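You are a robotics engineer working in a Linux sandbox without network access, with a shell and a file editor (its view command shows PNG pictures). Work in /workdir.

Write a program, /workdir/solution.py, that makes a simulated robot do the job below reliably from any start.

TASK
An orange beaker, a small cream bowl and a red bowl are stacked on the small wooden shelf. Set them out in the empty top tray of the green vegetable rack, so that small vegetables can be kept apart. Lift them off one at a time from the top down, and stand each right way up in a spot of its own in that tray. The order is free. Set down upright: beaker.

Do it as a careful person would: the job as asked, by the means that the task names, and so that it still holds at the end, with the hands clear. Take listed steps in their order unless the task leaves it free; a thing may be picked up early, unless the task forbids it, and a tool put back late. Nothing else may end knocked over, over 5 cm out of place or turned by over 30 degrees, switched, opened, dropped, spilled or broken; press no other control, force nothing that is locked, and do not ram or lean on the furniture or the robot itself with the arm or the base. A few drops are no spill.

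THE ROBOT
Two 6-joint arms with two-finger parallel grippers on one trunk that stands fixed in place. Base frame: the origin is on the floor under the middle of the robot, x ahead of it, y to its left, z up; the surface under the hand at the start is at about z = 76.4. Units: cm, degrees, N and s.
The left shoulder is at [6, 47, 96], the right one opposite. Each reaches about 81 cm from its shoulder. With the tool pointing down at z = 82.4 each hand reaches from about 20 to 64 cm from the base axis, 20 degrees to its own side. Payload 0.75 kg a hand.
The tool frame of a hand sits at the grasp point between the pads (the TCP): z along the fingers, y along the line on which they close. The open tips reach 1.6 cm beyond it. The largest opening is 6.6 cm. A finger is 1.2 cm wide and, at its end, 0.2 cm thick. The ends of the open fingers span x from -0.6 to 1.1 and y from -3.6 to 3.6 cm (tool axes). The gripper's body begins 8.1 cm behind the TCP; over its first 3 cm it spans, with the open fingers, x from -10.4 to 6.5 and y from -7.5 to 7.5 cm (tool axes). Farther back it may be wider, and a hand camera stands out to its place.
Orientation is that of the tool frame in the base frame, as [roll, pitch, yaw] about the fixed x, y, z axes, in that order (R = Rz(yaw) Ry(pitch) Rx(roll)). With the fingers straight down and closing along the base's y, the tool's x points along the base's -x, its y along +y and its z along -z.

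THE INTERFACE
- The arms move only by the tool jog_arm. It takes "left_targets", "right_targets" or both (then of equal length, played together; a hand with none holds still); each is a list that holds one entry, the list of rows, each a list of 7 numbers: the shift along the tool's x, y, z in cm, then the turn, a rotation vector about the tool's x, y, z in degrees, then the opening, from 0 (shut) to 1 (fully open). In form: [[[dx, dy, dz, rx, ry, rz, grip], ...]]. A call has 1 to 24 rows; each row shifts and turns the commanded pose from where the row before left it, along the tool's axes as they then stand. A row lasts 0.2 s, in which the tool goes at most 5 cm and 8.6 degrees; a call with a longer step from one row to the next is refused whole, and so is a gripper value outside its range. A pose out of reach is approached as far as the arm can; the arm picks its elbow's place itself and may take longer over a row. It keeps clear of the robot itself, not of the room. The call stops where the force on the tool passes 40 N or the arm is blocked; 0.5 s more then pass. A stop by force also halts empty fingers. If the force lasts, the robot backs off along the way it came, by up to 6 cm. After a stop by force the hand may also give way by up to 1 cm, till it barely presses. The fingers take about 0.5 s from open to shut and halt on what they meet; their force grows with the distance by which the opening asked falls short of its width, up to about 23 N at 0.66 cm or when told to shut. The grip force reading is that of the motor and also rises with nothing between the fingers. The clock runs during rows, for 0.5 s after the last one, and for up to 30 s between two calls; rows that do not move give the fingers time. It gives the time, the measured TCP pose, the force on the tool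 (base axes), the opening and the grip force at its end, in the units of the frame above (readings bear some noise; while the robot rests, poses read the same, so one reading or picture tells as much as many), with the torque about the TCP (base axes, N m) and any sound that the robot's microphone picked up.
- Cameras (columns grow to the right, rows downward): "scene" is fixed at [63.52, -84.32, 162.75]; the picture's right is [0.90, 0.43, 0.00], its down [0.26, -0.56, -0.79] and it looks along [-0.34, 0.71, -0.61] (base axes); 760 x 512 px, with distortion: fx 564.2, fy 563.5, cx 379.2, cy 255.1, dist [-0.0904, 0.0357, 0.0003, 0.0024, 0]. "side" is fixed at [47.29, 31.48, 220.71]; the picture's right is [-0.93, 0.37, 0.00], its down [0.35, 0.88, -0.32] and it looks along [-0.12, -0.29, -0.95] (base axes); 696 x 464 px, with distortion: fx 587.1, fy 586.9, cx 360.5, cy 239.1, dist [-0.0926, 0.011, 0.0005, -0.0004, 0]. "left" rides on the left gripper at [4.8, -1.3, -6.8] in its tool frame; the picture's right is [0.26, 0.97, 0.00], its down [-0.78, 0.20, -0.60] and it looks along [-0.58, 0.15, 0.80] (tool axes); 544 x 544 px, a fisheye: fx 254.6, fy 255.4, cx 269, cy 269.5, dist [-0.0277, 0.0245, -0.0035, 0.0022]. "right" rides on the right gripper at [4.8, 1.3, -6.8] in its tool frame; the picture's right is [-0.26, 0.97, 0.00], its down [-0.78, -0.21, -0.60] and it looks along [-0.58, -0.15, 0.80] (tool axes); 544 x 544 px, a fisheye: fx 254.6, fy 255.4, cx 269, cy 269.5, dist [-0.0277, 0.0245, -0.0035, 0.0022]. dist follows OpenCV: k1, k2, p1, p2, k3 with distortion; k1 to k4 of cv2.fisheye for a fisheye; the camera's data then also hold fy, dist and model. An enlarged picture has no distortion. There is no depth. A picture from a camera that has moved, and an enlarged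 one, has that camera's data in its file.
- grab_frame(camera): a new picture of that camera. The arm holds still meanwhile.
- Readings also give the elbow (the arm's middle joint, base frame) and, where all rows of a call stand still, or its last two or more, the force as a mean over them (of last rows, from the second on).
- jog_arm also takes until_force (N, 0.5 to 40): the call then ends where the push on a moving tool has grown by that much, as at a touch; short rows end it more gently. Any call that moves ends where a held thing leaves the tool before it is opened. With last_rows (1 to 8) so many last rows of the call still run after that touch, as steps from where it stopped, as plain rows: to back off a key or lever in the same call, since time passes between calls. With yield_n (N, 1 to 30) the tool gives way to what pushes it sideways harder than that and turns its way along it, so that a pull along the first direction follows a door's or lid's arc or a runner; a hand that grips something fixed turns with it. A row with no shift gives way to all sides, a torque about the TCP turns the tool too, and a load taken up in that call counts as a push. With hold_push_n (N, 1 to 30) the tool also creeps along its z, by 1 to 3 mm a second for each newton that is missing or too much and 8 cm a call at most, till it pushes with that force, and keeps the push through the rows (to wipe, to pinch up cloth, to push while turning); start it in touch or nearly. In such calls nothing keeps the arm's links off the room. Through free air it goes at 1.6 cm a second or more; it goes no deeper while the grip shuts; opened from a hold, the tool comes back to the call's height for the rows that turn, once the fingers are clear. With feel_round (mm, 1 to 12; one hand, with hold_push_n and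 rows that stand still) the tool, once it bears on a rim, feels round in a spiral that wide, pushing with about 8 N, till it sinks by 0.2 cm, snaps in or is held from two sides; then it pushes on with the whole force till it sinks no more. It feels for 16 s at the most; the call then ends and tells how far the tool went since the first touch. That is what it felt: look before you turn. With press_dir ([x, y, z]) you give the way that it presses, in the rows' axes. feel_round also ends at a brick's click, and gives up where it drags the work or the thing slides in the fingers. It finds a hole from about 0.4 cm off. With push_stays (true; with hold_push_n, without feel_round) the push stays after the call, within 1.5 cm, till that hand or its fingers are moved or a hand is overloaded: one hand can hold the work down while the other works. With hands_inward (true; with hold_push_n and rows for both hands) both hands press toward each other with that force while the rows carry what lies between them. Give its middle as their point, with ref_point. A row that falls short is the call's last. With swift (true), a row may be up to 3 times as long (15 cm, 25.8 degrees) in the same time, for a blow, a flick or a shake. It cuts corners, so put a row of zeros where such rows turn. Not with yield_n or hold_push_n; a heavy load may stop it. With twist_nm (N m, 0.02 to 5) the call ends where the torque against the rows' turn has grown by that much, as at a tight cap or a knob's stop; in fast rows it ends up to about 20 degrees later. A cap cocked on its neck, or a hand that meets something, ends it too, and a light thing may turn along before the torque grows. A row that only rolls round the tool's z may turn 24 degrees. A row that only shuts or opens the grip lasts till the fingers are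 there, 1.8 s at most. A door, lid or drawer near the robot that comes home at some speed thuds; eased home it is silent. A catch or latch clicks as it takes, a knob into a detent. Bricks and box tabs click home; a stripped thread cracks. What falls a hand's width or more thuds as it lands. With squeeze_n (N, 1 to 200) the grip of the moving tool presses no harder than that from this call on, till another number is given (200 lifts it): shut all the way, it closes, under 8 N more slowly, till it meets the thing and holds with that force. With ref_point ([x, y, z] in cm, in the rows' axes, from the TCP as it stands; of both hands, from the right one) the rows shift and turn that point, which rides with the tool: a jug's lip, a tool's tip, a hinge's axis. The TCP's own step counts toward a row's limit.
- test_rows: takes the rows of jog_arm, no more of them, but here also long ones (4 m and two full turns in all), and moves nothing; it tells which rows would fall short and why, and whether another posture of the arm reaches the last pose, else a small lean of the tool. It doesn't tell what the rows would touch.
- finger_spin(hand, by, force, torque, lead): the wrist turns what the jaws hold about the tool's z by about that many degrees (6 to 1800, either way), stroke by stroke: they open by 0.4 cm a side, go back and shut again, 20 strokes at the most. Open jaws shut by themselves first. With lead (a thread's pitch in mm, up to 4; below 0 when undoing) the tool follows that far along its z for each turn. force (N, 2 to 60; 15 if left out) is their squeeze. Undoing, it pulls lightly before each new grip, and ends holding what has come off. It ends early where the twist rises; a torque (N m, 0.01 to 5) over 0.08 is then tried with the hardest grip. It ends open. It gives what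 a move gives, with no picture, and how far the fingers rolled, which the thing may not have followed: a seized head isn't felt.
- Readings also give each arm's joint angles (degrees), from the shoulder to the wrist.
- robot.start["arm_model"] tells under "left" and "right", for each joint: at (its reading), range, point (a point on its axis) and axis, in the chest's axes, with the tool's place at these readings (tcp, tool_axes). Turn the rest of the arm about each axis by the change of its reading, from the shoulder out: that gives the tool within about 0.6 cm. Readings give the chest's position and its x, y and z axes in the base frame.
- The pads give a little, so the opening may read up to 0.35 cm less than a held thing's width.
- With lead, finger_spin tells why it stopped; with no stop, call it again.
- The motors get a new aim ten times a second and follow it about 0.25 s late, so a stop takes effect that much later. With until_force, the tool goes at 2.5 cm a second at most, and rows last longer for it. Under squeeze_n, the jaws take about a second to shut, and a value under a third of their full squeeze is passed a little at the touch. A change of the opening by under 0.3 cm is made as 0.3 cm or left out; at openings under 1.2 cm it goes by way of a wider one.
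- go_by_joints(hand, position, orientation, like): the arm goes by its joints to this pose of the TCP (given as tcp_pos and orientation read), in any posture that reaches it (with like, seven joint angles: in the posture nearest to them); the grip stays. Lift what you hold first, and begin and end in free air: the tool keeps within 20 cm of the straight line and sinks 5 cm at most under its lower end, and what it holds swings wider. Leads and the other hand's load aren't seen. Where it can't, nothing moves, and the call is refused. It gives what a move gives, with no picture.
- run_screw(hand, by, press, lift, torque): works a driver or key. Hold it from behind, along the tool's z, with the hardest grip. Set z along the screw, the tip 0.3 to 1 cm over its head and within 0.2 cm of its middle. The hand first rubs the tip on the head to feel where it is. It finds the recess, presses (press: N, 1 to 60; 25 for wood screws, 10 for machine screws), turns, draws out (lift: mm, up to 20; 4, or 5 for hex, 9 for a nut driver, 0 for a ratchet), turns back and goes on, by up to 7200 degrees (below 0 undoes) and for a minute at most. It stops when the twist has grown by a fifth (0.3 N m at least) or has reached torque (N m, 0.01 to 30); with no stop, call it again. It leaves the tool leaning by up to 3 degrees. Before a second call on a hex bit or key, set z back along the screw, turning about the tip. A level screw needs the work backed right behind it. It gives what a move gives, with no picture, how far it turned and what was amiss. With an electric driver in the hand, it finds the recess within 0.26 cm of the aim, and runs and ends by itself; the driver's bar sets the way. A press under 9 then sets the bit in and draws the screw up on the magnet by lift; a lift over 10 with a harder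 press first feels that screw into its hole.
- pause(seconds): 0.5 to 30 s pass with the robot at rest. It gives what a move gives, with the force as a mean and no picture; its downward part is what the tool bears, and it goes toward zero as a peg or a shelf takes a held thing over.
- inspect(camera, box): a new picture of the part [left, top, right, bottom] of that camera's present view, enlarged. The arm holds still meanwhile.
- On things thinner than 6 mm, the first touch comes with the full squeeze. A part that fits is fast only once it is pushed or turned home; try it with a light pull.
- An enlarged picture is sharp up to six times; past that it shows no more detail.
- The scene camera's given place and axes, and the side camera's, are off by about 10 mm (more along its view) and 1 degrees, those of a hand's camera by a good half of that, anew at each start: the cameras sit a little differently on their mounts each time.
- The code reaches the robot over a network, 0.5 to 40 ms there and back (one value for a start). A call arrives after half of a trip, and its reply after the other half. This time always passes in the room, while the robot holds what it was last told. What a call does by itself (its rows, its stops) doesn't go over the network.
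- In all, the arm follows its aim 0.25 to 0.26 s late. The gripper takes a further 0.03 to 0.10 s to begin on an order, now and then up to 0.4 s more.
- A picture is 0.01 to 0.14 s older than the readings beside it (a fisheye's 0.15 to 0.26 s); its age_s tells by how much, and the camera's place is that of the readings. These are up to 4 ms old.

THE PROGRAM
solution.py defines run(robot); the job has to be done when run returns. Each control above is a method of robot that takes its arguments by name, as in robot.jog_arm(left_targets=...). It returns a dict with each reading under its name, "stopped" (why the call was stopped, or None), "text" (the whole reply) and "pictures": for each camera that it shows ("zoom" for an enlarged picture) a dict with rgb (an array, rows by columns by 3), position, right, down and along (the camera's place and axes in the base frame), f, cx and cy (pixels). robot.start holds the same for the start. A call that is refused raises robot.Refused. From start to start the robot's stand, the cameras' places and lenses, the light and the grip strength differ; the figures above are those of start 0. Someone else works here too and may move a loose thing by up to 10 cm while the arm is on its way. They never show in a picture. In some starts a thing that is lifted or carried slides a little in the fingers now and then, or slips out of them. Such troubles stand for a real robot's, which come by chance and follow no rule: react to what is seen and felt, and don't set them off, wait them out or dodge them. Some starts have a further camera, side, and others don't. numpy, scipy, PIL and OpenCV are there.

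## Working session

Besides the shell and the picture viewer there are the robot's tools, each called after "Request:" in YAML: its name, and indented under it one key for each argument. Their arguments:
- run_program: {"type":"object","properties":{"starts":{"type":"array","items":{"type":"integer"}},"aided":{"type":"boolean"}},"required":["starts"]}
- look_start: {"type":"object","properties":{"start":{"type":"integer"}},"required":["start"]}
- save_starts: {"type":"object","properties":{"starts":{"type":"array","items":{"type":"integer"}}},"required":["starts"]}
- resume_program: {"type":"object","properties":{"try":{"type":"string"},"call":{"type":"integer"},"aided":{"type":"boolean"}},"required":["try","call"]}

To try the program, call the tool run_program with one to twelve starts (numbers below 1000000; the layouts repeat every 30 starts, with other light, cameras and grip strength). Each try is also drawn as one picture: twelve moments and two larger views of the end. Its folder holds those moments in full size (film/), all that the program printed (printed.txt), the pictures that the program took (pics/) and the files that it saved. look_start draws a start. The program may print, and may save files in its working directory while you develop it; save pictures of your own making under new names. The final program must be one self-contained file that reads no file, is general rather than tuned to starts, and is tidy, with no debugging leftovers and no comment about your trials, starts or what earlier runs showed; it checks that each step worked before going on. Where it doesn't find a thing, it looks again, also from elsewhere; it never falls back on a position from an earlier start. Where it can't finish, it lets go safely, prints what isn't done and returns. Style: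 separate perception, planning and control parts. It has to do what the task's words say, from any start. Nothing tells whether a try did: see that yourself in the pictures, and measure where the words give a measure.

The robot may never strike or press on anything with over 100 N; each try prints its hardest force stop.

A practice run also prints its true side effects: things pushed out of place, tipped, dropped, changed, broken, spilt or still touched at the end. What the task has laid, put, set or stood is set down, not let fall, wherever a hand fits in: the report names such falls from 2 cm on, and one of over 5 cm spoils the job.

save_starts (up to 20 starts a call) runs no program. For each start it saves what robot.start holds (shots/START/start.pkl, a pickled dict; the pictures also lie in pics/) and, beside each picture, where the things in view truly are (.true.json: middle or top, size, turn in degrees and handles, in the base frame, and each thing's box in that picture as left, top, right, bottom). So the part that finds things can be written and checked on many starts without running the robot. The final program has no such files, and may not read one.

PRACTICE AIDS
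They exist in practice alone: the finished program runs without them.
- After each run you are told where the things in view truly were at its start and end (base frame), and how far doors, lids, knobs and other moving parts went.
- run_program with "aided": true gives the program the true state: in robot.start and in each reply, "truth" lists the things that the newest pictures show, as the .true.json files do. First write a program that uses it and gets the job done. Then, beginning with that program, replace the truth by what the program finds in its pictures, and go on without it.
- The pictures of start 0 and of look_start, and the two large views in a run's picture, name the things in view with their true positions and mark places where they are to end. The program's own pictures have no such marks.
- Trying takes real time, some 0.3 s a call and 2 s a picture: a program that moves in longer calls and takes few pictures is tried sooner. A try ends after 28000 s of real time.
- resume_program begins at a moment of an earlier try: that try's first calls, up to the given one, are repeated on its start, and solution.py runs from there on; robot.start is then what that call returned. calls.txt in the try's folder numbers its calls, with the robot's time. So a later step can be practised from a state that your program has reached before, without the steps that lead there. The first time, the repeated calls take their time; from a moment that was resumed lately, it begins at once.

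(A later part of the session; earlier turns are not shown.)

Request:
run_program:
  starts: [3,5,6,7,10,11,12,13]
  aided: true

```text
start 3: the program ran to its end; ended at 172 s after 148 calls; force stops 0; side effects: none; picture: runs/013_start3/film.png
truly, at the start (base frame, cm): beaker middle [39.0, 13.0, 92.9], turned -90.0 degrees; top vegetable tray top [42.0, -31.0, 76.4], turned -90.0 degrees; enamel bowl middle [39.0, 13.0, 90.0], turned -90.0 degrees; enamel bowl middle [39.0, 13.0, 89.5], turned -90.0 degrees; orange lantern button middle [37.6, 36.0, 104.9], slid to -0.0 (shut 0.0, open 0.3); rechargeable lantern middle [42.0, 36.0, 111.8], turned -90.0 degrees; battery charge switch middle [31.8, 51.0, 93.0], turned to -0.0 degrees (shut 0.0, open 50.0); backup power switch middle [31.8, 57.0, 93.0], turned to -0.0 degrees (shut 0.0, open 50.0); meter key clear middle [53.6, 29.5, 125.4], slid to -0.0 (shut 0.0, open 0.3); meter key seven middle [53.6, 29.5, 129.1], slid to -0.0 (shut 0.0, open 0.3); meter key zero middle [53.6, 26.0, 125.4], slid to -0.0 (shut 0.0, open 0.3); geyser thermostat middle [53.9, 70.0, 108.5], turned to 70.0 degrees (shut 0.0, open 140.0); meter key four middle [53.6, 29.5, 132.8], slid to -0.0 (shut 0.0, open 0.3); meter key eight middle [53.6, 26.0, 129.1], slid to -0.0 (shut 0.0, open 0.3); meter key enter middle [53.6, 22.5, 125.4], slid to -0.0 (shut 0.0, open 0.3); meter key five middle [53.6, 26.0, 132.8], slid to -0.0 (shut 0.0, open 0.3)
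truly, at the end (base frame, cm): beaker middle [42.4, -49.7, 81.4], turned 178.0 degrees; top vegetable tray top [42.0, -31.0, 76.4], turned -90.0 degrees; enamel bowl middle [41.6, -34.1, 79.2], turned 166.0 degrees; enamel bowl middle [41.5, -14.3, 79.4], turned -104.0 degrees; orange lantern button middle [37.6, 36.0, 104.9], slid to -0.0 (shut 0.0, open 0.3); rechargeable lantern middle [42.0, 36.0, 111.8], turned -90.0 degrees; meter key zero middle [53.6, 26.0, 125.4], slid to -0.0 (shut 0.0, open 0.3); meter key clear middle [53.6, 29.5, 125.4], slid to -0.0 (shut 0.0, open 0.3); meter key enter middle [53.6, 22.5, 125.4], slid to -0.0 (shut 0.0, open 0.3); meter key eight middle [53.6, 26.0, 129.1], slid to -0.0 (shut 0.0, open 0.3); meter key seven middle [53.6, 29.5, 129.1], slid to -0.0 (shut 0.0, open 0.3); meter key nine middle [53.6, 22.5, 129.1], slid to -0.0 (shut 0.0, open 0.3); meter key five middle [53.6, 26.0, 132.8], slid to -0.0 (shut 0.0, open 0.3); meter key four middle [53.6, 29.5, 132.8], slid to -0.0 (shut 0.0, open 0.3); meter key six middle [53.6, 22.5, 132.8], slid to -0.0 (shut 0.0, open 0.3); meter key two middle [53.6, 26.0, 136.5], slid to -0.0 (shut 0.0, open 0.3)
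truly, parts that move: orange lantern button slides from 0 (shut) to 3 (open) mm: -0 at the start, -0 to -0 on the way, -0 at the end; battery charge switch turns from 0 (shut) to 50 (open) degrees: -0 at the start, -0 to -0 on the way, -0 at the end; backup power switch turns from 0 (shut) to 50 (open) degrees: -0 at the start, -0 to -0 on the way, -0 at the end; meter key clear slides from 0 (shut) to 3 (open) mm: -0 at the start, -0 to -0 on the way, -0 at the end; meter key seven slides from 0 (shut) to 3 (open) mm: -0 at the start, -0 to -0 on the way, -0 at the end; meter key zero slides from 0 (shut) to 3 (open) mm: -0 at the start, -0 to -0 on the way, -0 at the end; geyser thermostat turns from 0 (shut) to 140 (open) degrees: 70 at the start, 70 to 70 on the way, 70 at the end; meter key four slides from 0 (shut) to 3 (open) mm: -0 at the start, -0 to -0 on the way, -0 at the end
Done.

start 5: the program ran to its end; ended at 186 s after 166 calls; force stops 0; side effects: none; picture: runs/013_start5/film.png
truly, at the start (base frame, cm): beaker middle [39.0, 18.0, 92.9], turned -90.0 degrees; top vegetable tray top [42.0, -26.0, 76.4], turned -90.0 degrees; enamel bowl middle [39.0, 18.0, 90.0], turned -90.0 degrees; enamel bowl middle [39.0, 18.0, 89.5], turned -90.0 degrees; orange lantern button middle [37.6, 41.0, 104.9], slid to -0.0 (shut 0.0, open 0.3); meter key enter middle [53.6, 27.5, 125.4], slid to -0.0 (shut 0.0, open 0.3); rechargeable lantern middle [42.0, 41.0, 111.8], turned -90.0 degrees; meter key nine middle [53.6, 27.5, 129.1], slid to -0.0 (shut 0.0, open 0.3); kitchen light switch middle [57.8, 15.0, 130.0], turned to 50.0 degrees (shut 0.0, open 50.0); meter key zero middle [53.6, 31.0, 125.4], slid to -0.0 (shut 0.0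, open 0.3); green lantern button middle [50.1, 25.5, 89.5], slid to -0.0 (shut 0.0, open 0.3); rechargeable lantern middle [54.5, 25.5, 96.4], turned -90.0 degrees; meter key eight middle [53.6, 31.0, 129.1], slid to -0.0 (shut 0.0, open 0.3); meter key six middle [53.6, 27.5, 132.8], slid to -0.0 (shut 0.0, open 0.3); meter key clear middle [53.6, 34.5, 125.4], slid to -0.0 (shut 0.0, open 0.3); meter key five middle [53.6, 31.0, 132.8], slid to -0.0 (shut 0.0, open 0.3)
truly, at the end (base frame, cm): beaker middle [41.8, -44.3, 81.4], turned -159.0 degrees; top vegetable tray top [42.0, -26.0, 76.4], turned -90.0 degrees; enamel bowl middle [42.7, -26.7, 79.2], turned 171.0 degrees; enamel bowl middle [45.2, -10.8, 79.4], turned -132.0 degrees; orange lantern button middle [37.6, 41.0, 104.9], slid to -0.0 (shut 0.0, open 0.3); rechargeable lantern middle [42.0, 41.0, 111.8], turned -90.0 degrees; meter key enter middle [53.6, 27.5, 125.4], slid to -0.0 (shut 0.0, open 0.3); meter key zero middle [53.6, 31.0, 125.4], slid to -0.0 (shut 0.0, open 0.3); meter key clear middle [53.6, 34.5, 125.4], slid to -0.0 (shut 0.0, open 0.3); meter key nine middle [53.6, 27.5, 129.1], slid to -0.0 (shut 0.0, open 0.3); meter key eight middle [53.6, 31.0, 129.1], slid to -0.0 (shut 0.0, open 0.3); meter key seven middle [53.6, 34.5, 129.1], slid to -0.0 (shut 0.0, open 0.3); meter key six middle [53.6, 27.5, 132.8], slid to -0.0 (shut 0.0, open 0.3); meter key five middle [53.6, 31.0, 132.8], slid to -0.0 (shut 0.0, open 0.3); meter key four middle [53.6, 34.5, 132.8], slid to -0.0 (shut 0.0, open 0.3); meter key three middle [53.6, 27.5, 136.5], slid to -0.0 (shut 0.0, open 0.3)
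truly, parts that move: orange lantern button slides from 0 (shut) to 3 (open) mm: -0 at the start, -0 to -0 on the way, -0 at the end; meter key enter slides from 0 (shut) to 3 (open) mm: -0 at the start, -0 to -0 on the way, -0 at the end; meter key nine slides from 0 (shut) to 3 (open) mm: -0 at the start, -0 to -0 on the way, -0 at the end; kitchen light switch turns from 0 (shut) to 50 (open) degrees: 50 at the start, 50 to 50 on the way, 50 at the end; meter key zero slides from 0 (shut) to 3 (open) mm: -0 at the start, -0 to -0 on the way, -0 at the end; green lantern button slides from 0 (shut) to 3 (open) mm: -0 at the start, -0 to -0 on the way, -0 at the end; meter key eight slides from 0 (shut) to 3 (open) mm: -0 at the start, -0 to -0 on the way, -0 at the end; meter key six slides from 0 (shut) to 3 (open) mm: -0 at the start, -0 to -0 on the way, -0 at the end
Done.

start 6: the program ran to its end; ended at 215 s after 166 calls; force stops 1, the hardest at 40 N; side effects: none; picture: runs/013_start6/film.png
truly, at the start (base frame, cm): beaker middle [39.0, 13.0, 92.9], turned -90.0 degrees; top vegetable tray top [42.0, -31.0, 76.4], turned -90.0 degrees; enamel bowl middle [39.0, 13.0, 90.0], turned -90.0 degrees; enamel bowl middle [39.0, 13.0, 89.5], turned -90.0 degrees; orange lantern button middle [37.6, 36.0, 104.9], slid to -0.0 (shut 0.0, open 0.3); rechargeable lantern middle [42.0, 36.0, 111.8], turned -90.0 degrees; battery charge switch middle [31.8, 51.0, 93.0], turned to -0.0 degrees (shut 0.0, open 50.0); backup power switch middle [31.8, 57.0, 93.0], turned to -0.0 degrees (shut 0.0, open 50.0); meter key enter middle [53.6, 22.5, 125.4], slid to -0.0 (shut 0.0, open 0.3); meter key nine middle [53.6, 22.5, 129.1],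 slid to -0.0 (shut 0.0, open 0.3); meter key six middle [53.6, 22.5, 132.8], slid to -0.0 (shut 0.0, open 0.3); meter key three middle [53.6, 22.5, 136.5], slid to -0.0 (shut 0.0, open 0.3); kitchen light switch middle [57.8, 10.0, 130.0], turned to 50.0 degrees (shut 0.0, open 50.0); rechargeable lantern middle [54.5, 20.5, 96.4], turned -90.0 degrees; green lantern button middle [50.1, 20.5, 89.5], slid to -0.0 (shut 0.0, open 0.3)
truly, at the end (base frame, cm): beaker middle [42.0, -50.1, 81.4], turned -179.0 degrees; top vegetable tray top [42.0, -31.0, 76.4], turned -90.0 degrees; enamel bowl middle [41.8, -34.3, 79.2], turned 169.0 degrees; enamel bowl middle [42.0, -16.0, 79.4], turned -122.0 degrees; orange lantern button middle [37.6, 36.0, 104.9], slid to -0.0 (shut 0.0, open 0.3); rechargeable lantern middle [42.0, 36.0, 111.8], turned -90.0 degrees; battery charge switch middle [31.8, 51.0, 93.0], turned to -0.0 degrees (shut 0.0, open 50.0); meter key enter middle [53.6, 22.5, 125.4], slid to -0.0 (shut 0.0, open 0.3); meter key nine middle [53.6, 22.5, 129.1], slid to -0.0 (shut 0.0, open 0.3); backup power switch middle [31.8, 57.0, 93.0], turned to -0.0 degrees (shut 0.0, open 50.0); meter key six middle [53.6, 22.5, 132.8], slid to -0.0 (shut 0.0, open 0.3); meter key three middle [53.6, 22.5, 136.5], slid to -0.0 (shut 0.0, open 0.3); green lantern button middle [50.1, 20.5, 89.5], slid to -0.0 (shut 0.0, open 0.3); rechargeable lantern middle [54.5, 20.5, 96.4], turned -90.0 degrees
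truly, parts that move: orange lantern button slides from 0 (shut) to 3 (open) mm: -0 at the start, -0 to -0 on the way, -0 at the end; battery charge switch turns from 0 (shut) to 50 (open) degrees: -0 at the start, -0 to -0 on the way, -0 at the end; backup power switch turns from 0 (shut) to 50 (open) degrees: -0 at the start, -0 to -0 on the way, -0 at the end; meter key enter slides from 0 (shut) to 3 (open) mm: -0 at the start, -0 to -0 on the way, -0 at the end; meter key nine slides from 0 (shut) to 3 (open) mm: -0 at the start, -0 to -0 on the way, -0 at the end; meter key six slides from 0 (shut) to 3 (open) mm: -0 at the start, -0 to -0 on the way, -0 at the end; meter key three slides from 0 (shut) to 3 (open) mm: -0 at the start, -0 to -0 on the way, -0 at the end; kitchen light switch turns from 0 (shut) to 50 (open) degrees: 50 at the start, 50 to 50 on the way, 50 at the end
Trouble: stopped in row 1 (left hand): the force on the tool passed its limit at 40 N (the readings are from after the stop); the commanded pose is now the measured one
Trouble: the beaker has been moved
Done.

start 7: the program ran to its end; ended at 207 s after 177 calls; force stops 0; side effects: none; picture: runs/013_start7/film.png
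truly, at the start (base frame, cm): beaker middle [39.0, 23.0, 92.9], turned -90.0 degrees; top vegetable tray top [42.0, -21.0, 76.4], turned -90.0 degrees; enamel bowl middle [39.0, 23.0, 90.0], turned -90.0 degrees; enamel bowl middle [39.0, 23.0, 89.5], turned -90.0 degrees; meter key enter middle [53.6, 32.5, 125.4], slid to -0.0 (shut 0.0, open 0.3); kitchen light switch middle [57.8, 20.0, 130.0], turned to 50.0 degrees (shut 0.0, open 50.0); meter key nine middle [53.6, 32.5, 129.1], slid to -0.0 (shut 0.0, open 0.3); meter key zero middle [53.6, 36.0, 125.4], slid to -0.0 (shut 0.0, open 0.3); rechargeable lantern middle [42.0, 46.0, 111.8], turned -90.0 degrees; meter key six middle [53.6, 32.5, 132.8], slid to -0.0 (shut 0.0, open 0.3); meter key eight middle [53.6, 36.0, 129.1], slid to -0.0 (shut 0.0, open 0.3); meter key clear middle [53.6, 39.5, 125.4], slid to -0.0 (shut 0.0, open 0.3); meter key three middle [53.6, 32.5, 136.5], slid to -0.0 (shut 0.0, open 0.3); meter key five middle [53.6, 36.0, 132.8], slid to -0.0 (shut 0.0, open 0.3); green lantern button middle [50.1, 30.5, 89.5], slid to -0.0 (shut 0.0, open 0.3); rechargeable lantern middle [54.5, 30.5, 96.4], turned -90.0 degrees
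truly, at the end (base frame, cm): beaker middle [42.1, -39.2, 81.4], turned -151.0 degrees; top vegetable tray top [42.0, -21.0, 76.4], turned -90.0 degrees; enamel bowl middle [41.8, -24.2, 79.2], turned -124.0 degrees; enamel bowl middle [43.4, -8.3, 79.4], turned -115.0 degrees; rechargeable lantern middle [42.0, 46.0, 111.8], turned -90.0 degrees; meter key enter middle [53.6, 32.5, 125.4], slid to -0.0 (shut 0.0, open 0.3); meter key zero middle [53.6, 36.0, 125.4], slid to -0.0 (shut 0.0, open 0.3); meter key nine middle [53.6, 32.5, 129.1], slid to -0.0 (shut 0.0, open 0.3); meter key clear middle [53.6, 39.5, 125.4], slid to -0.0 (shut 0.0, open 0.3); meter key eight middle [53.6, 36.0, 129.1], slid to -0.0 (shut 0.0, open 0.3); meter key six middle [53.6, 32.5, 132.8], slid to -0.0 (shut 0.0, open 0.3); meter key seven middle [53.6, 39.5, 129.1], slid to -0.0 (shut 0.0, open 0.3); meter key five middle [53.6, 36.0, 132.8], slid to -0.0 (shut 0.0, open 0.3); meter key four middle [53.6, 39.5, 132.8], slid to -0.0 (shut 0.0, open 0.3); meter key three middle [53.6, 32.5, 136.5], slid to -0.0 (shut 0.0, open 0.3); meter key two middle [53.6, 36.0, 136.5], slid to -0.0 (shut 0.0, open 0.3)
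truly, parts that move: meter key enter slides from 0 (shut) to 3 (open) mm: -0 at the start, -0 to -0 on the way, -0 at the end; kitchen light switch turns from 0 (shut) to 50 (open) degrees: 50 at the start, 50 to 50 on the way, 50 at the end; meter key nine slides from 0 (shut) to 3 (open) mm: -0 at the start, -0 to -0 on the way, -0 at the end; meter key zero slides from 0 (shut) to 3 (open) mm: -0 at the start, -0 to -0 on the way, -0 at the end; meter key six slides from 0 (shut) to 3 (open) mm: -0 at the start, -0 to -0 on the way, -0 at the end; meter key eight slides from 0 (shut) to 3 (open) mm: -0 at the start, -0 to -0 on the way, -0 at the end; meter key clear slides from 0 (shut) to 3 (open) mm: -0 at the start, -0 to -0 on the way, -0 at the end; meter key three slides from 0 (shut) to 3 (open) mm: -0 at the start, -0 to -0 on the way, -0 at the end
Trouble: the cream bowl has been moved
Done.

start 10: the program ran to its end; ended at 206 s after 186 calls; force stops 0; side effects: none; picture: runs/013_start10/film.png
truly, at the start (base frame, cm): beaker middle [39.0, 23.0, 92.9], turned -90.0 degrees; top vegetable tray top [42.0, -21.0, 76.4], turned -90.0 degrees; enamel bowl middle [39.0, 23.0, 90.0], turned -90.0 degrees; enamel bowl middle [39.0, 23.0, 89.5], turned -90.0 degrees; kitchen light switch middle [57.8, 20.0, 130.0], turned to 50.0 degrees (shut 0.0, open 50.0); meter key enter middle [53.6, 32.5, 125.4], slid to -0.0 (shut 0.0, open 0.3); orange lantern button middle [37.6, 46.0, 104.9], slid to -0.0 (shut 0.0, open 0.3); meter key nine middle [53.6, 32.5, 129.1], slid to -0.0 (shut 0.0, open 0.3); rechargeable lantern middle [42.0, 46.0, 111.8], turned -90.0 degrees; green lantern button middle [50.1, 30.5, 89.5],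 slid to -0.0 (shut 0.0, open 0.3); meter key zero middle [53.6, 36.0, 125.4], slid to -0.0 (shut 0.0, open 0.3); rechargeable lantern middle [54.5, 30.5, 96.4], turned -90.0 degrees; meter key six middle [53.6, 32.5, 132.8], slid to -0.0 (shut 0.0, open 0.3); meter key eight middle [53.6, 36.0, 129.1], slid to -0.0 (shut 0.0, open 0.3); meter key clear middle [53.6, 39.5, 125.4], slid to -0.0 (shut 0.0, open 0.3); meter key three middle [53.6, 32.5, 136.5], slid to -0.0 (shut 0.0, open 0.3)
truly, at the end (base frame, cm): beaker middle [42.9, -39.2, 81.4], turned -140.0 degrees; top vegetable tray top [42.0, -21.0, 76.4], turned -90.0 degrees; enamel bowl middle [41.8, -23.7, 79.2], turned -128.0 degrees; enamel bowl middle [45.8, -7.3, 79.4], turned -116.0 degrees; orange lantern button middle [37.6, 46.0, 104.9], slid to -0.0 (shut 0.0, open 0.3); rechargeable lantern middle [42.0, 46.0, 111.8], turned -90.0 degrees; meter key enter middle [53.6, 32.5, 125.4], slid to -0.0 (shut 0.0, open 0.3); meter key zero middle [53.6, 36.0, 125.4], slid to -0.0 (shut 0.0, open 0.3); meter key nine middle [53.6, 32.5, 129.1], slid to -0.0 (shut 0.0, open 0.3); meter key clear middle [53.6, 39.5, 125.4], slid to -0.0 (shut 0.0, open 0.3); meter key eight middle [53.6, 36.0, 129.1], slid to -0.0 (shut 0.0, open 0.3); meter key six middle [53.6, 32.5, 132.8], slid to -0.0 (shut 0.0, open 0.3); meter key seven middle [53.6, 39.5, 129.1], slid to -0.0 (shut 0.0, open 0.3); meter key five middle [53.6, 36.0, 132.8], slid to -0.0 (shut 0.0, open 0.3); meter key four middle [53.6, 39.5, 132.8], slid to -0.0 (shut 0.0, open 0.3); meter key three middle [53.6, 32.5, 136.5], slid to -0.0 (shut 0.0, open 0.3)
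truly, parts that move: kitchen light switch turns from 0 (shut) to 50 (open) degrees: 50 at the start, 50 to 50 on the way, 50 at the end; meter key enter slides from 0 (shut) to 3 (open) mm: -0 at the start, -0 to -0 on the way, -0 at the end; orange lantern button slides from 0 (shut) to 3 (open) mm: -0 at the start, -0 to -0 on the way, -0 at the end; meter key nine slides from 0 (shut) to 3 (open) mm: -0 at the start, -0 to -0 on the way, -0 at the end; green lantern button slides from 0 (shut) to 3 (open) mm: -0 at the start, -0 to -0 on the way, -0 at the end; meter key zero slides from 0 (shut) to 3 (open) mm: -0 at the start, -0 to -0 on the way, -0 at the end; meter key six slides from 0 (shut) to 3 (open) mm: -0 at the start, -0 to -0 on the way, -0 at the end; meter key eight slides from 0 (shut) to 3 (open) mm: -0 at the start, -0 to -0 on the way, -0 at the end
Trouble: the beaker does not meet the tray's floor
Done.

start 11: the program ran to its end; ended at 223 s after 196 calls; force stops 0; side effects: none; picture: runs/013_start11/film.png
truly, at the start (base frame, cm): beaker middle [39.0, 18.0, 92.9], turned -90.0 degrees; top vegetable tray top [42.0, -26.0, 76.4], turned -90.0 degrees; enamel bowl middle [39.0, 18.0, 90.0], turned -90.0 degrees; enamel bowl middle [39.0, 18.0, 89.5], turned -90.0 degrees; meter key enter middle [53.6, 27.5, 125.4], slid to -0.0 (shut 0.0, open 0.3); kitchen light switch middle [57.8, 15.0, 130.0], turned to 50.0 degrees (shut 0.0, open 50.0); meter key nine middle [53.6, 27.5, 129.1], slid to -0.0 (shut 0.0, open 0.3); rechargeable lantern middle [42.0, 41.0, 111.8], turned -90.0 degrees; meter key zero middle [53.6, 31.0, 125.4], slid to -0.0 (shut 0.0, open 0.3); green lantern button middle [50.1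, 25.5, 89.5], slid to -0.0 (shut 0.0, open 0.3); rechargeable lantern middle [54.5, 25.5, 96.4], turned -90.0 degrees; meter key six middle [53.6, 27.5, 132.8], slid to -0.0 (shut 0.0, open 0.3); meter key eight middle [53.6, 31.0, 129.1], slid to -0.0 (shut 0.0, open 0.3); meter key clear middle [53.6, 34.5, 125.4], slid to -0.0 (shut 0.0, open 0.3); meter key three middle [53.6, 27.5, 136.5], slid to -0.0 (shut 0.0, open 0.3); meter key five middle [53.6, 31.0, 132.8], slid to -0.0 (shut 0.0, open 0.3)
truly, at the end (base frame, cm): beaker middle [43.7, -44.4, 81.4], turned -145.0 degrees; top vegetable tray top [42.0, -26.0, 76.4], turned -90.0 degrees; enamel bowl middle [42.1, -28.5, 79.2], turned 178.0 degrees; enamel bowl middle [40.7, -13.7, 79.4], turned -133.0 degrees; rechargeable lantern middle [42.0, 41.0, 111.8], turned -90.0 degrees; meter key enter middle [53.6, 27.5, 125.4], slid to -0.0 (shut 0.0, open 0.3); meter key zero middle [53.6, 31.0, 125.4], slid to -0.0 (shut 0.0, open 0.3); meter key clear middle [53.6, 34.5, 125.4], slid to -0.0 (shut 0.0, open 0.3); meter key nine middle [53.6, 27.5, 129.1], slid to -0.0 (shut 0.0, open 0.3); meter key eight middle [53.6, 31.0, 129.1], slid to -0.0 (shut 0.0, open 0.3); meter key seven middle [53.6, 34.5, 129.1], slid to -0.0 (shut 0.0, open 0.3); meter key six middle [53.6, 27.5, 132.8], slid to -0.0 (shut 0.0, open 0.3); meter key five middle [53.6, 31.0, 132.8], slid to -0.0 (shut 0.0, open 0.3); meter key four middle [53.6, 34.5, 132.8], slid to -0.0 (shut 0.0, open 0.3); meter key three middle [53.6, 27.5, 136.5], slid to -0.0 (shut 0.0, open 0.3); meter key two middle [53.6, 31.0, 136.5], slid to -0.0 (shut 0.0, open 0.3)
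truly, parts that move: meter key enter slides from 0 (shut) to 3 (open) mm: -0 at the start, -0 to -0 on the way, -0 at the end; kitchen light switch turns from 0 (shut) to 50 (open) degrees: 50 at the start, 50 to 50 on the way, 50 at the end; meter key nine slides from 0 (shut) to 3 (open) mm: -0 at the start, -0 to -0 on the way, -0 at the end; meter key zero slides from 0 (shut) to 3 (open) mm: -0 at the start, -0 to -0 on the way, -0 at the end; green lantern button slides from 0 (shut) to 3 (open) mm: -0 at the start, -0 to -0 on the way, -0 at the end; meter key six slides from 0 (shut) to 3 (open) mm: -0 at the start, -0 to -0 on the way, -0 at the end; meter key eight slides from 0 (shut) to 3 (open) mm: -0 at the start, -0 to -0 on the way, -0 at the end; meter key clear slides from 0 (shut) to 3 (open) mm: -0 at the start, -0 to -0 on the way, -0 at the end
Trouble: stopped in row 11 (left hand): the held thing left the tool; the commanded pose is now the measured one
Trouble: the cream bowl is not in the hand
Done.

start 12: the program ran to its end; ended at 166 s after 140 calls; force stops 0; side effects: none; picture: runs/013_start12/film.png
truly, at the start (base frame, cm): beaker middle [39.0, 13.0, 92.9], turned -90.0 degrees; top vegetable tray top [42.0, -31.0, 76.4], turned -90.0 degrees; enamel bowl middle [39.0, 13.0, 90.0], turned -90.0 degrees; enamel bowl middle [39.0, 13.0, 89.5], turned -90.0 degrees; meter key enter middle [53.6, 22.5, 125.4], slid to -0.0 (shut 0.0, open 0.3); orange lantern button middle [37.6, 36.0, 104.9], slid to -0.0 (shut 0.0, open 0.3); rechargeable lantern middle [42.0, 36.0, 111.8], turned -90.0 degrees; kitchen light switch middle [57.8, 10.0, 130.0], turned to 50.0 degrees (shut 0.0, open 50.0); meter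 key zero middle [53.6, 26.0, 125.4], slid to -0.0 (shut 0.0, open 0.3); green lantern button middle [50.1, 20.5, 89.5], slid to -0.0 (shut 0.0, open 0.3); rechargeable lantern middle [54.5, 20.5, 96.4], turned -90.0 degrees; meter key clear middle [53.6, 29.5, 125.4], slid to -0.0 (shut 0.0, open 0.3); galley light switch middle [57.8, 10.0, 142.0], turned to 50.0 degrees (shut 0.0, open 50.0)
truly, at the end (base frame, cm): beaker middle [42.2, -49.5, 81.4], turned -161.0 degrees; top vegetable tray top [42.0, -31.0, 76.4], turned -90.0 degrees; enamel bowl middle [42.8, -34.1, 79.2], turned 140.0 degrees; enamel bowl middle [42.1, -15.3, 79.4], turned -125.0 degrees; orange lantern button middle [37.6, 36.0, 104.9], slid to -0.0 (shut 0.0, open 0.3); rechargeable lantern middle [42.0, 36.0, 111.8], turned -90.0 degrees; battery charge switch middle [31.8, 51.0, 93.0], turned to -0.0 degrees (shut 0.0, open 50.0); meter key enter middle [53.6, 22.5, 125.4], slid to -0.0 (shut 0.0, open 0.3); backup power switch middle [31.8, 57.0, 93.0], turned to -0.0 degrees (shut 0.0, open 50.0); green lantern button middle [50.1, 20.5, 89.5], slid to -0.0 (shut 0.0, open 0.3); rechargeable lantern middle [54.5, 20.5, 96.4], turned -90.0 degrees
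truly, parts that move: meter key enter slides from 0 (shut) to 3 (open) mm: -0 at the start, -0 to -0 on the way, -0 at the end; orange lantern button slides from 0 (shut) to 3 (open) mm: -0 at the start, -0 to -0 on the way, -0 at the end; kitchen light switch turns from 0 (shut) to 50 (open) degrees: 50 at the start, 50 to 50 on the way, 50 at the end; meter key zero slides from 0 (shut) to 3 (open) mm: -0 at the start, -0 to -0 on the way, -0 at the end; green lantern button slides from 0 (shut) to 3 (open) mm: -0 at the start, -0 to -0 on the way, -0 at the end; meter key clear slides from 0 (shut) to 3 (open) mm: -0 at the start, -0 to -0 on the way, -0 at the end; galley light switch turns from 0 (shut) to 50 (open) degrees: 50 at the start, 50 to 50 on the way, 50 at the end; battery charge switch turns from 0 (shut) to 50 (open) degrees: -0 at the start, -0 to -0 on the way, -0 at the end
Done.

start 13: the program ran to its end; ended at 183 s after 162 calls; force stops 0; side effects: none; picture: runs/013_start13/film.png
truly, at the start (base frame, cm): beaker middle [39.0, 23.0, 92.9], turned -90.0 degrees; top vegetable tray top [42.0, -21.0, 76.4], turned -90.0 degrees; enamel bowl middle [39.0, 23.0, 90.0], turned -90.0 degrees; enamel bowl middle [39.0, 23.0, 89.5], turned -90.0 degrees; meter key enter middle [53.6, 32.5, 125.4], slid to -0.0 (shut 0.0, open 0.3); kitchen light switch middle [57.8, 20.0, 130.0], turned to 50.0 degrees (shut 0.0, open 50.0); orange lantern button middle [37.6, 46.0, 104.9], slid to -0.0 (shut 0.0, open 0.3); meter key nine middle [53.6, 32.5, 129.1], slid to -0.0 (shut 0.0, open 0.3); rechargeable lantern middle [42.0, 46.0, 111.8], turned -90.0 degrees; green lantern button middle [50.1, 30.5, 89.5], slid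 to -0.0 (shut 0.0, open 0.3); meter key zero middle [53.6, 36.0, 125.4], slid to -0.0 (shut 0.0, open 0.3); rechargeable lantern middle [54.5, 30.5, 96.4], turned -90.0 degrees; meter key six middle [53.6, 32.5, 132.8], slid to -0.0 (shut 0.0, open 0.3); meter key eight middle [53.6, 36.0, 129.1], slid to -0.0 (shut 0.0, open 0.3); meter key clear middle [53.6, 39.5, 125.4], slid to -0.0 (shut 0.0, open 0.3); meter key five middle [53.6, 36.0, 132.8], slid to -0.0 (shut 0.0, open 0.3)
truly, at the end (base frame, cm): beaker middle [42.1, -38.8, 81.4], turned -139.0 degrees; top vegetable tray top [42.0, -21.0, 76.4], turned -90.0 degrees; enamel bowl middle [41.7, -23.7, 79.2], turned -124.0 degrees; enamel bowl middle [45.0, -5.8, 79.4], turned -117.0 degrees; rechargeable lantern middle [42.0, 46.0, 111.8], turned -90.0 degrees; meter key enter middle [53.6, 32.5, 125.4], slid to -0.0 (shut 0.0, open 0.3); meter key zero middle [53.6, 36.0, 125.4], slid to -0.0 (shut 0.0, open 0.3); meter key nine middle [53.6, 32.5, 129.1], slid to -0.0 (shut 0.0, open 0.3); meter key clear middle [53.6, 39.5, 125.4], slid to -0.0 (shut 0.0, open 0.3); meter key eight middle [53.6, 36.0, 129.1], slid to -0.0 (shut 0.0, open 0.3); meter key six middle [53.6, 32.5, 132.8], slid to -0.0 (shut 0.0, open 0.3); meter key seven middle [53.6, 39.5, 129.1], slid to -0.0 (shut 0.0, open 0.3); meter key five middle [53.6, 36.0, 132.8], slid to -0.0 (shut 0.0, open 0.3); meter key four middle [53.6, 39.5, 132.8], slid to -0.0 (shut 0.0, open 0.3); meter key three middle [53.6, 32.5, 136.5], slid to -0.0 (shut 0.0, open 0.3); green lantern button middle [50.1, 30.5, 89.5], slid to -0.0 (shut 0.0, open 0.3)
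truly, parts that move: meter key enter slides from 0 (shut) to 3 (open) mm: -0 at the start, -0 to -0 on the way, -0 at the end; kitchen light switch turns from 0 (shut) to 50 (open) degrees: 50 at the start, 50 to 50 on the way, 50 at the end; orange lantern button slides from 0 (shut) to 3 (open) mm: -0 at the start, -0 to -0 on the way, -0 at the end; meter key nine slides from 0 (shut) to 3 (open) mm: -0 at the start, -0 to -0 on the way, -0 at the end; green lantern button slides from 0 (shut) to 3 (open) mm: -0 at the start, -0 to -0 on the way, -0 at the end; meter key zero slides from 0 (shut) to 3 (open) mm: -0 at the start, -0 to -0 on the way, -0 at the end; meter key six slides from 0 (shut) to 3 (open) mm: -0 at the start, -0 to -0 on the way, -0 at the end; meter key eight slides from 0 (shut) to 3 (open) mm: -0 at the start, -0 to -0 on the way, -0 at the end
Done.
```

```bash
cd /workdir && ls && ls runs | tail -30 && wc -l src/*.py && cat build.sh && cat harness.py && cat lg.sh
```

```text
__pycache__
build.sh
devlib.py
finger.pkl
fp.py
harness.py
kin.py
lg.sh
mont.py
pics
reg.py
rim0.py
runs
shots
show.py
sol.py
solution.py
src
start0
t1.py
t10.py
t11.py
t12.py
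t13.py
t14.py
t15.py
t16.py
t17.py
t18.py
t19.py
t2.py
t20.py
t21.py
t22.py
t23.py
t24.py
t25.py
t26.py
t27.py
t3.py
t4.py
t5.py
t6.py
t7.py
t8.py
t9.py
tools_list.py
v
003_start0
004_start2
005_start0
005_start1
005_start3
006_start4
006_start8
007_start4
007_start8
007_start9
008_start4
009_start0
009_start4
010_start0
010_start4
011_start0
011_start4
011_start8
012_start0
012_start4
012_start8
013_start10
013_start11
013_start12
013_start13
013_start3
013_start5
013_start6
013_start7
  214 src/00_head.py
  390 src/10_perception.py
   66 src/12_tray.py
  377 src/20_planning.py
  118 src/30_control.py
  268 src/40_job.py
 1433 total
cat src/*.py > ${1:-sol.py}
"""dev wrapper: logs calls, estimates and truth to log.txt / log.pkl"""
import sys,pickle,time,traceback,numpy as np
sys.path.insert(0,'/workdir')
import sol
np.set_printoptions(precision=2,suppress=True,linewidth=200)
class Wrap:
    def __init__(s,robot):
        s.r=robot;s.start=robot.start;s.Refused=robot.Refused;s.f=open('log.txt','w');s.n=0;s.np=0;s.truth=robot.start.get('truth');s.rec=[];s.clock=0
    def say(s,*a): print(*a,file=s.f,flush=True)
    def __getattr__(s,name):
        def call(**kw):
            r=getattr(s.r,name)(**kw);s.n+=1
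            if r.get('truth') and r.get('pictures'): s.truth=r['truth']
            if r.get('pictures'): s.np+=1
            if name=='jog_arm':
                h=[k for k in kw if k.endswith('_targets')][0][:-8];s.clock=r['clock']
                snd=[l for l in r['text'].split('\n') if 'sound' in l or 'hear' in l or 'thud' in l]
                s.say(f"  #{s.n} t{r['clock']:.0f} {h} rows {len(kw[h+'_targets'][0])} p",np.array(r[h+'_tcp_pos']),'gap',r[h+'_finger_gap'],'gf',r[h+'_grasp_force'],'F',np.array(r[h+'_ft_force']),r['stopped'] or '',*snd)
            else: s.say(f"  #{s.n} {name}",kw.get('camera',''),'pic',s.np)
            return r
        return call
    def true(s,ware):
        if not s.truth: return None
        for t in s.truth:
            if t['name']=='beaker' and ware.name=='beaker': return t
            if t['name']=='enamel bowl' and ware.name!='beaker' and (max(t['size'][:2])>13.4)==(ware.name=='red bowl'): return t
def run(robot,main=None):
    W=Wrap(robot);t0=time.time()
    def patch(obj,name,after):
        f=getattr(obj,name)
        def g(*a,**k):
            r=f(*a,**k);after(r,*a,**k);return r
        setattr(obj,name,g)
    arms=[];patch(sol.Arm,'__init__',lambda r,self,*a:arms.append(self));last=[None]
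    def seen(view,self,*a,**k):
        last[0]=self;W.rec.append(dict(n=W.n,hand=self.hand,tool=(self.pose.pos,self.pose.rot),cam=(view.pose.pos,view.pose.rot),gap=self.gap,pic=a[0],truth=W.truth,rims=[]))
    patch(sol.Arm,'view_of',seen)
    def rimlog(r,view,guess,*a,**k):
        ware=getattr(guess,'ware',guess);t=W.true(ware);W.rec[-1]['cam']=(view.pose.pos,view.pose.rot)
        W.rec[-1]['rims'].append((ware.name,None if r is None else (r.centre,r.axis,r.support,r.extent),(guess.centre,guess.axis) if guess is not ware else None))
        if r is None: W.say('   RIM',ware.name,'NONE',t and t['centre']);return
        loc=r.moved(last[0].pose.inverse())
        W.say('   RIM',ware.name,r.centre,f'tilt {r.tilt:.1f} sup {r.support:.2f} ext {r.extent:.2f} pinch',sol.pinch_point(loc),loc.axis,'' if not t else f"true {np.array(t['centre'])} tilt {t['tilt']}")
    patch(sol,'sight_rim',rimlog)
    patch(sol,'refine_tray',lambda r,*a,**k:W.say('   TRAY',r[0].pose.pos,round(sol.bearing(r[0].pose.rot[:,0]),1),np.degrees(sol.turn_vector(r[1])),round(r[2],2)))
    patch(sol,'plan_grip',lambda r,scene,rim,*a,**k:W.say('PLAN',rim.ware.name,r))
    patch(sol,'plan_put',lambda r,*a,**k:sys._getframe(2).f_code.co_name!='plan_grip' and W.say('PUT',r and (r.spot.centre,round(float(r.score),2))))
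    patch(sol.Arm,'follow',lambda r,self,poses,*a,**k:W.say('        err',self.pose.pos-poses[-1].pos,round(self.pose.distance(poses[-1])[1],1),'lead',self.lead[:,1:3].T.ravel(),'elbow',round(self._joints(self.pose)[2])))
    pr=print
    sol.print=lambda *a:(W.say('PRINT',*a),pr(*a))
    try: (main or sol.run)(W)
    except Exception as e:
        W.say(traceback.format_exc());print('EXC',repr(e))
    finally:
        W.say('mounts',[(a.hand,a.mount.pos-a.nominal_mount.pos,round(a.mount_agreement,2)) for a in arms],'real s',round(time.time()-t0))
        pickle.dump(W.rec,open('log.pkl','wb'))
# lg.sh RUN [pattern] : compact log
grep -v '^        err' runs/$1/log.txt | sed -e 's/  */ /g' -e 's/\[ /[/g' | cut -c1-${2:-190}
```

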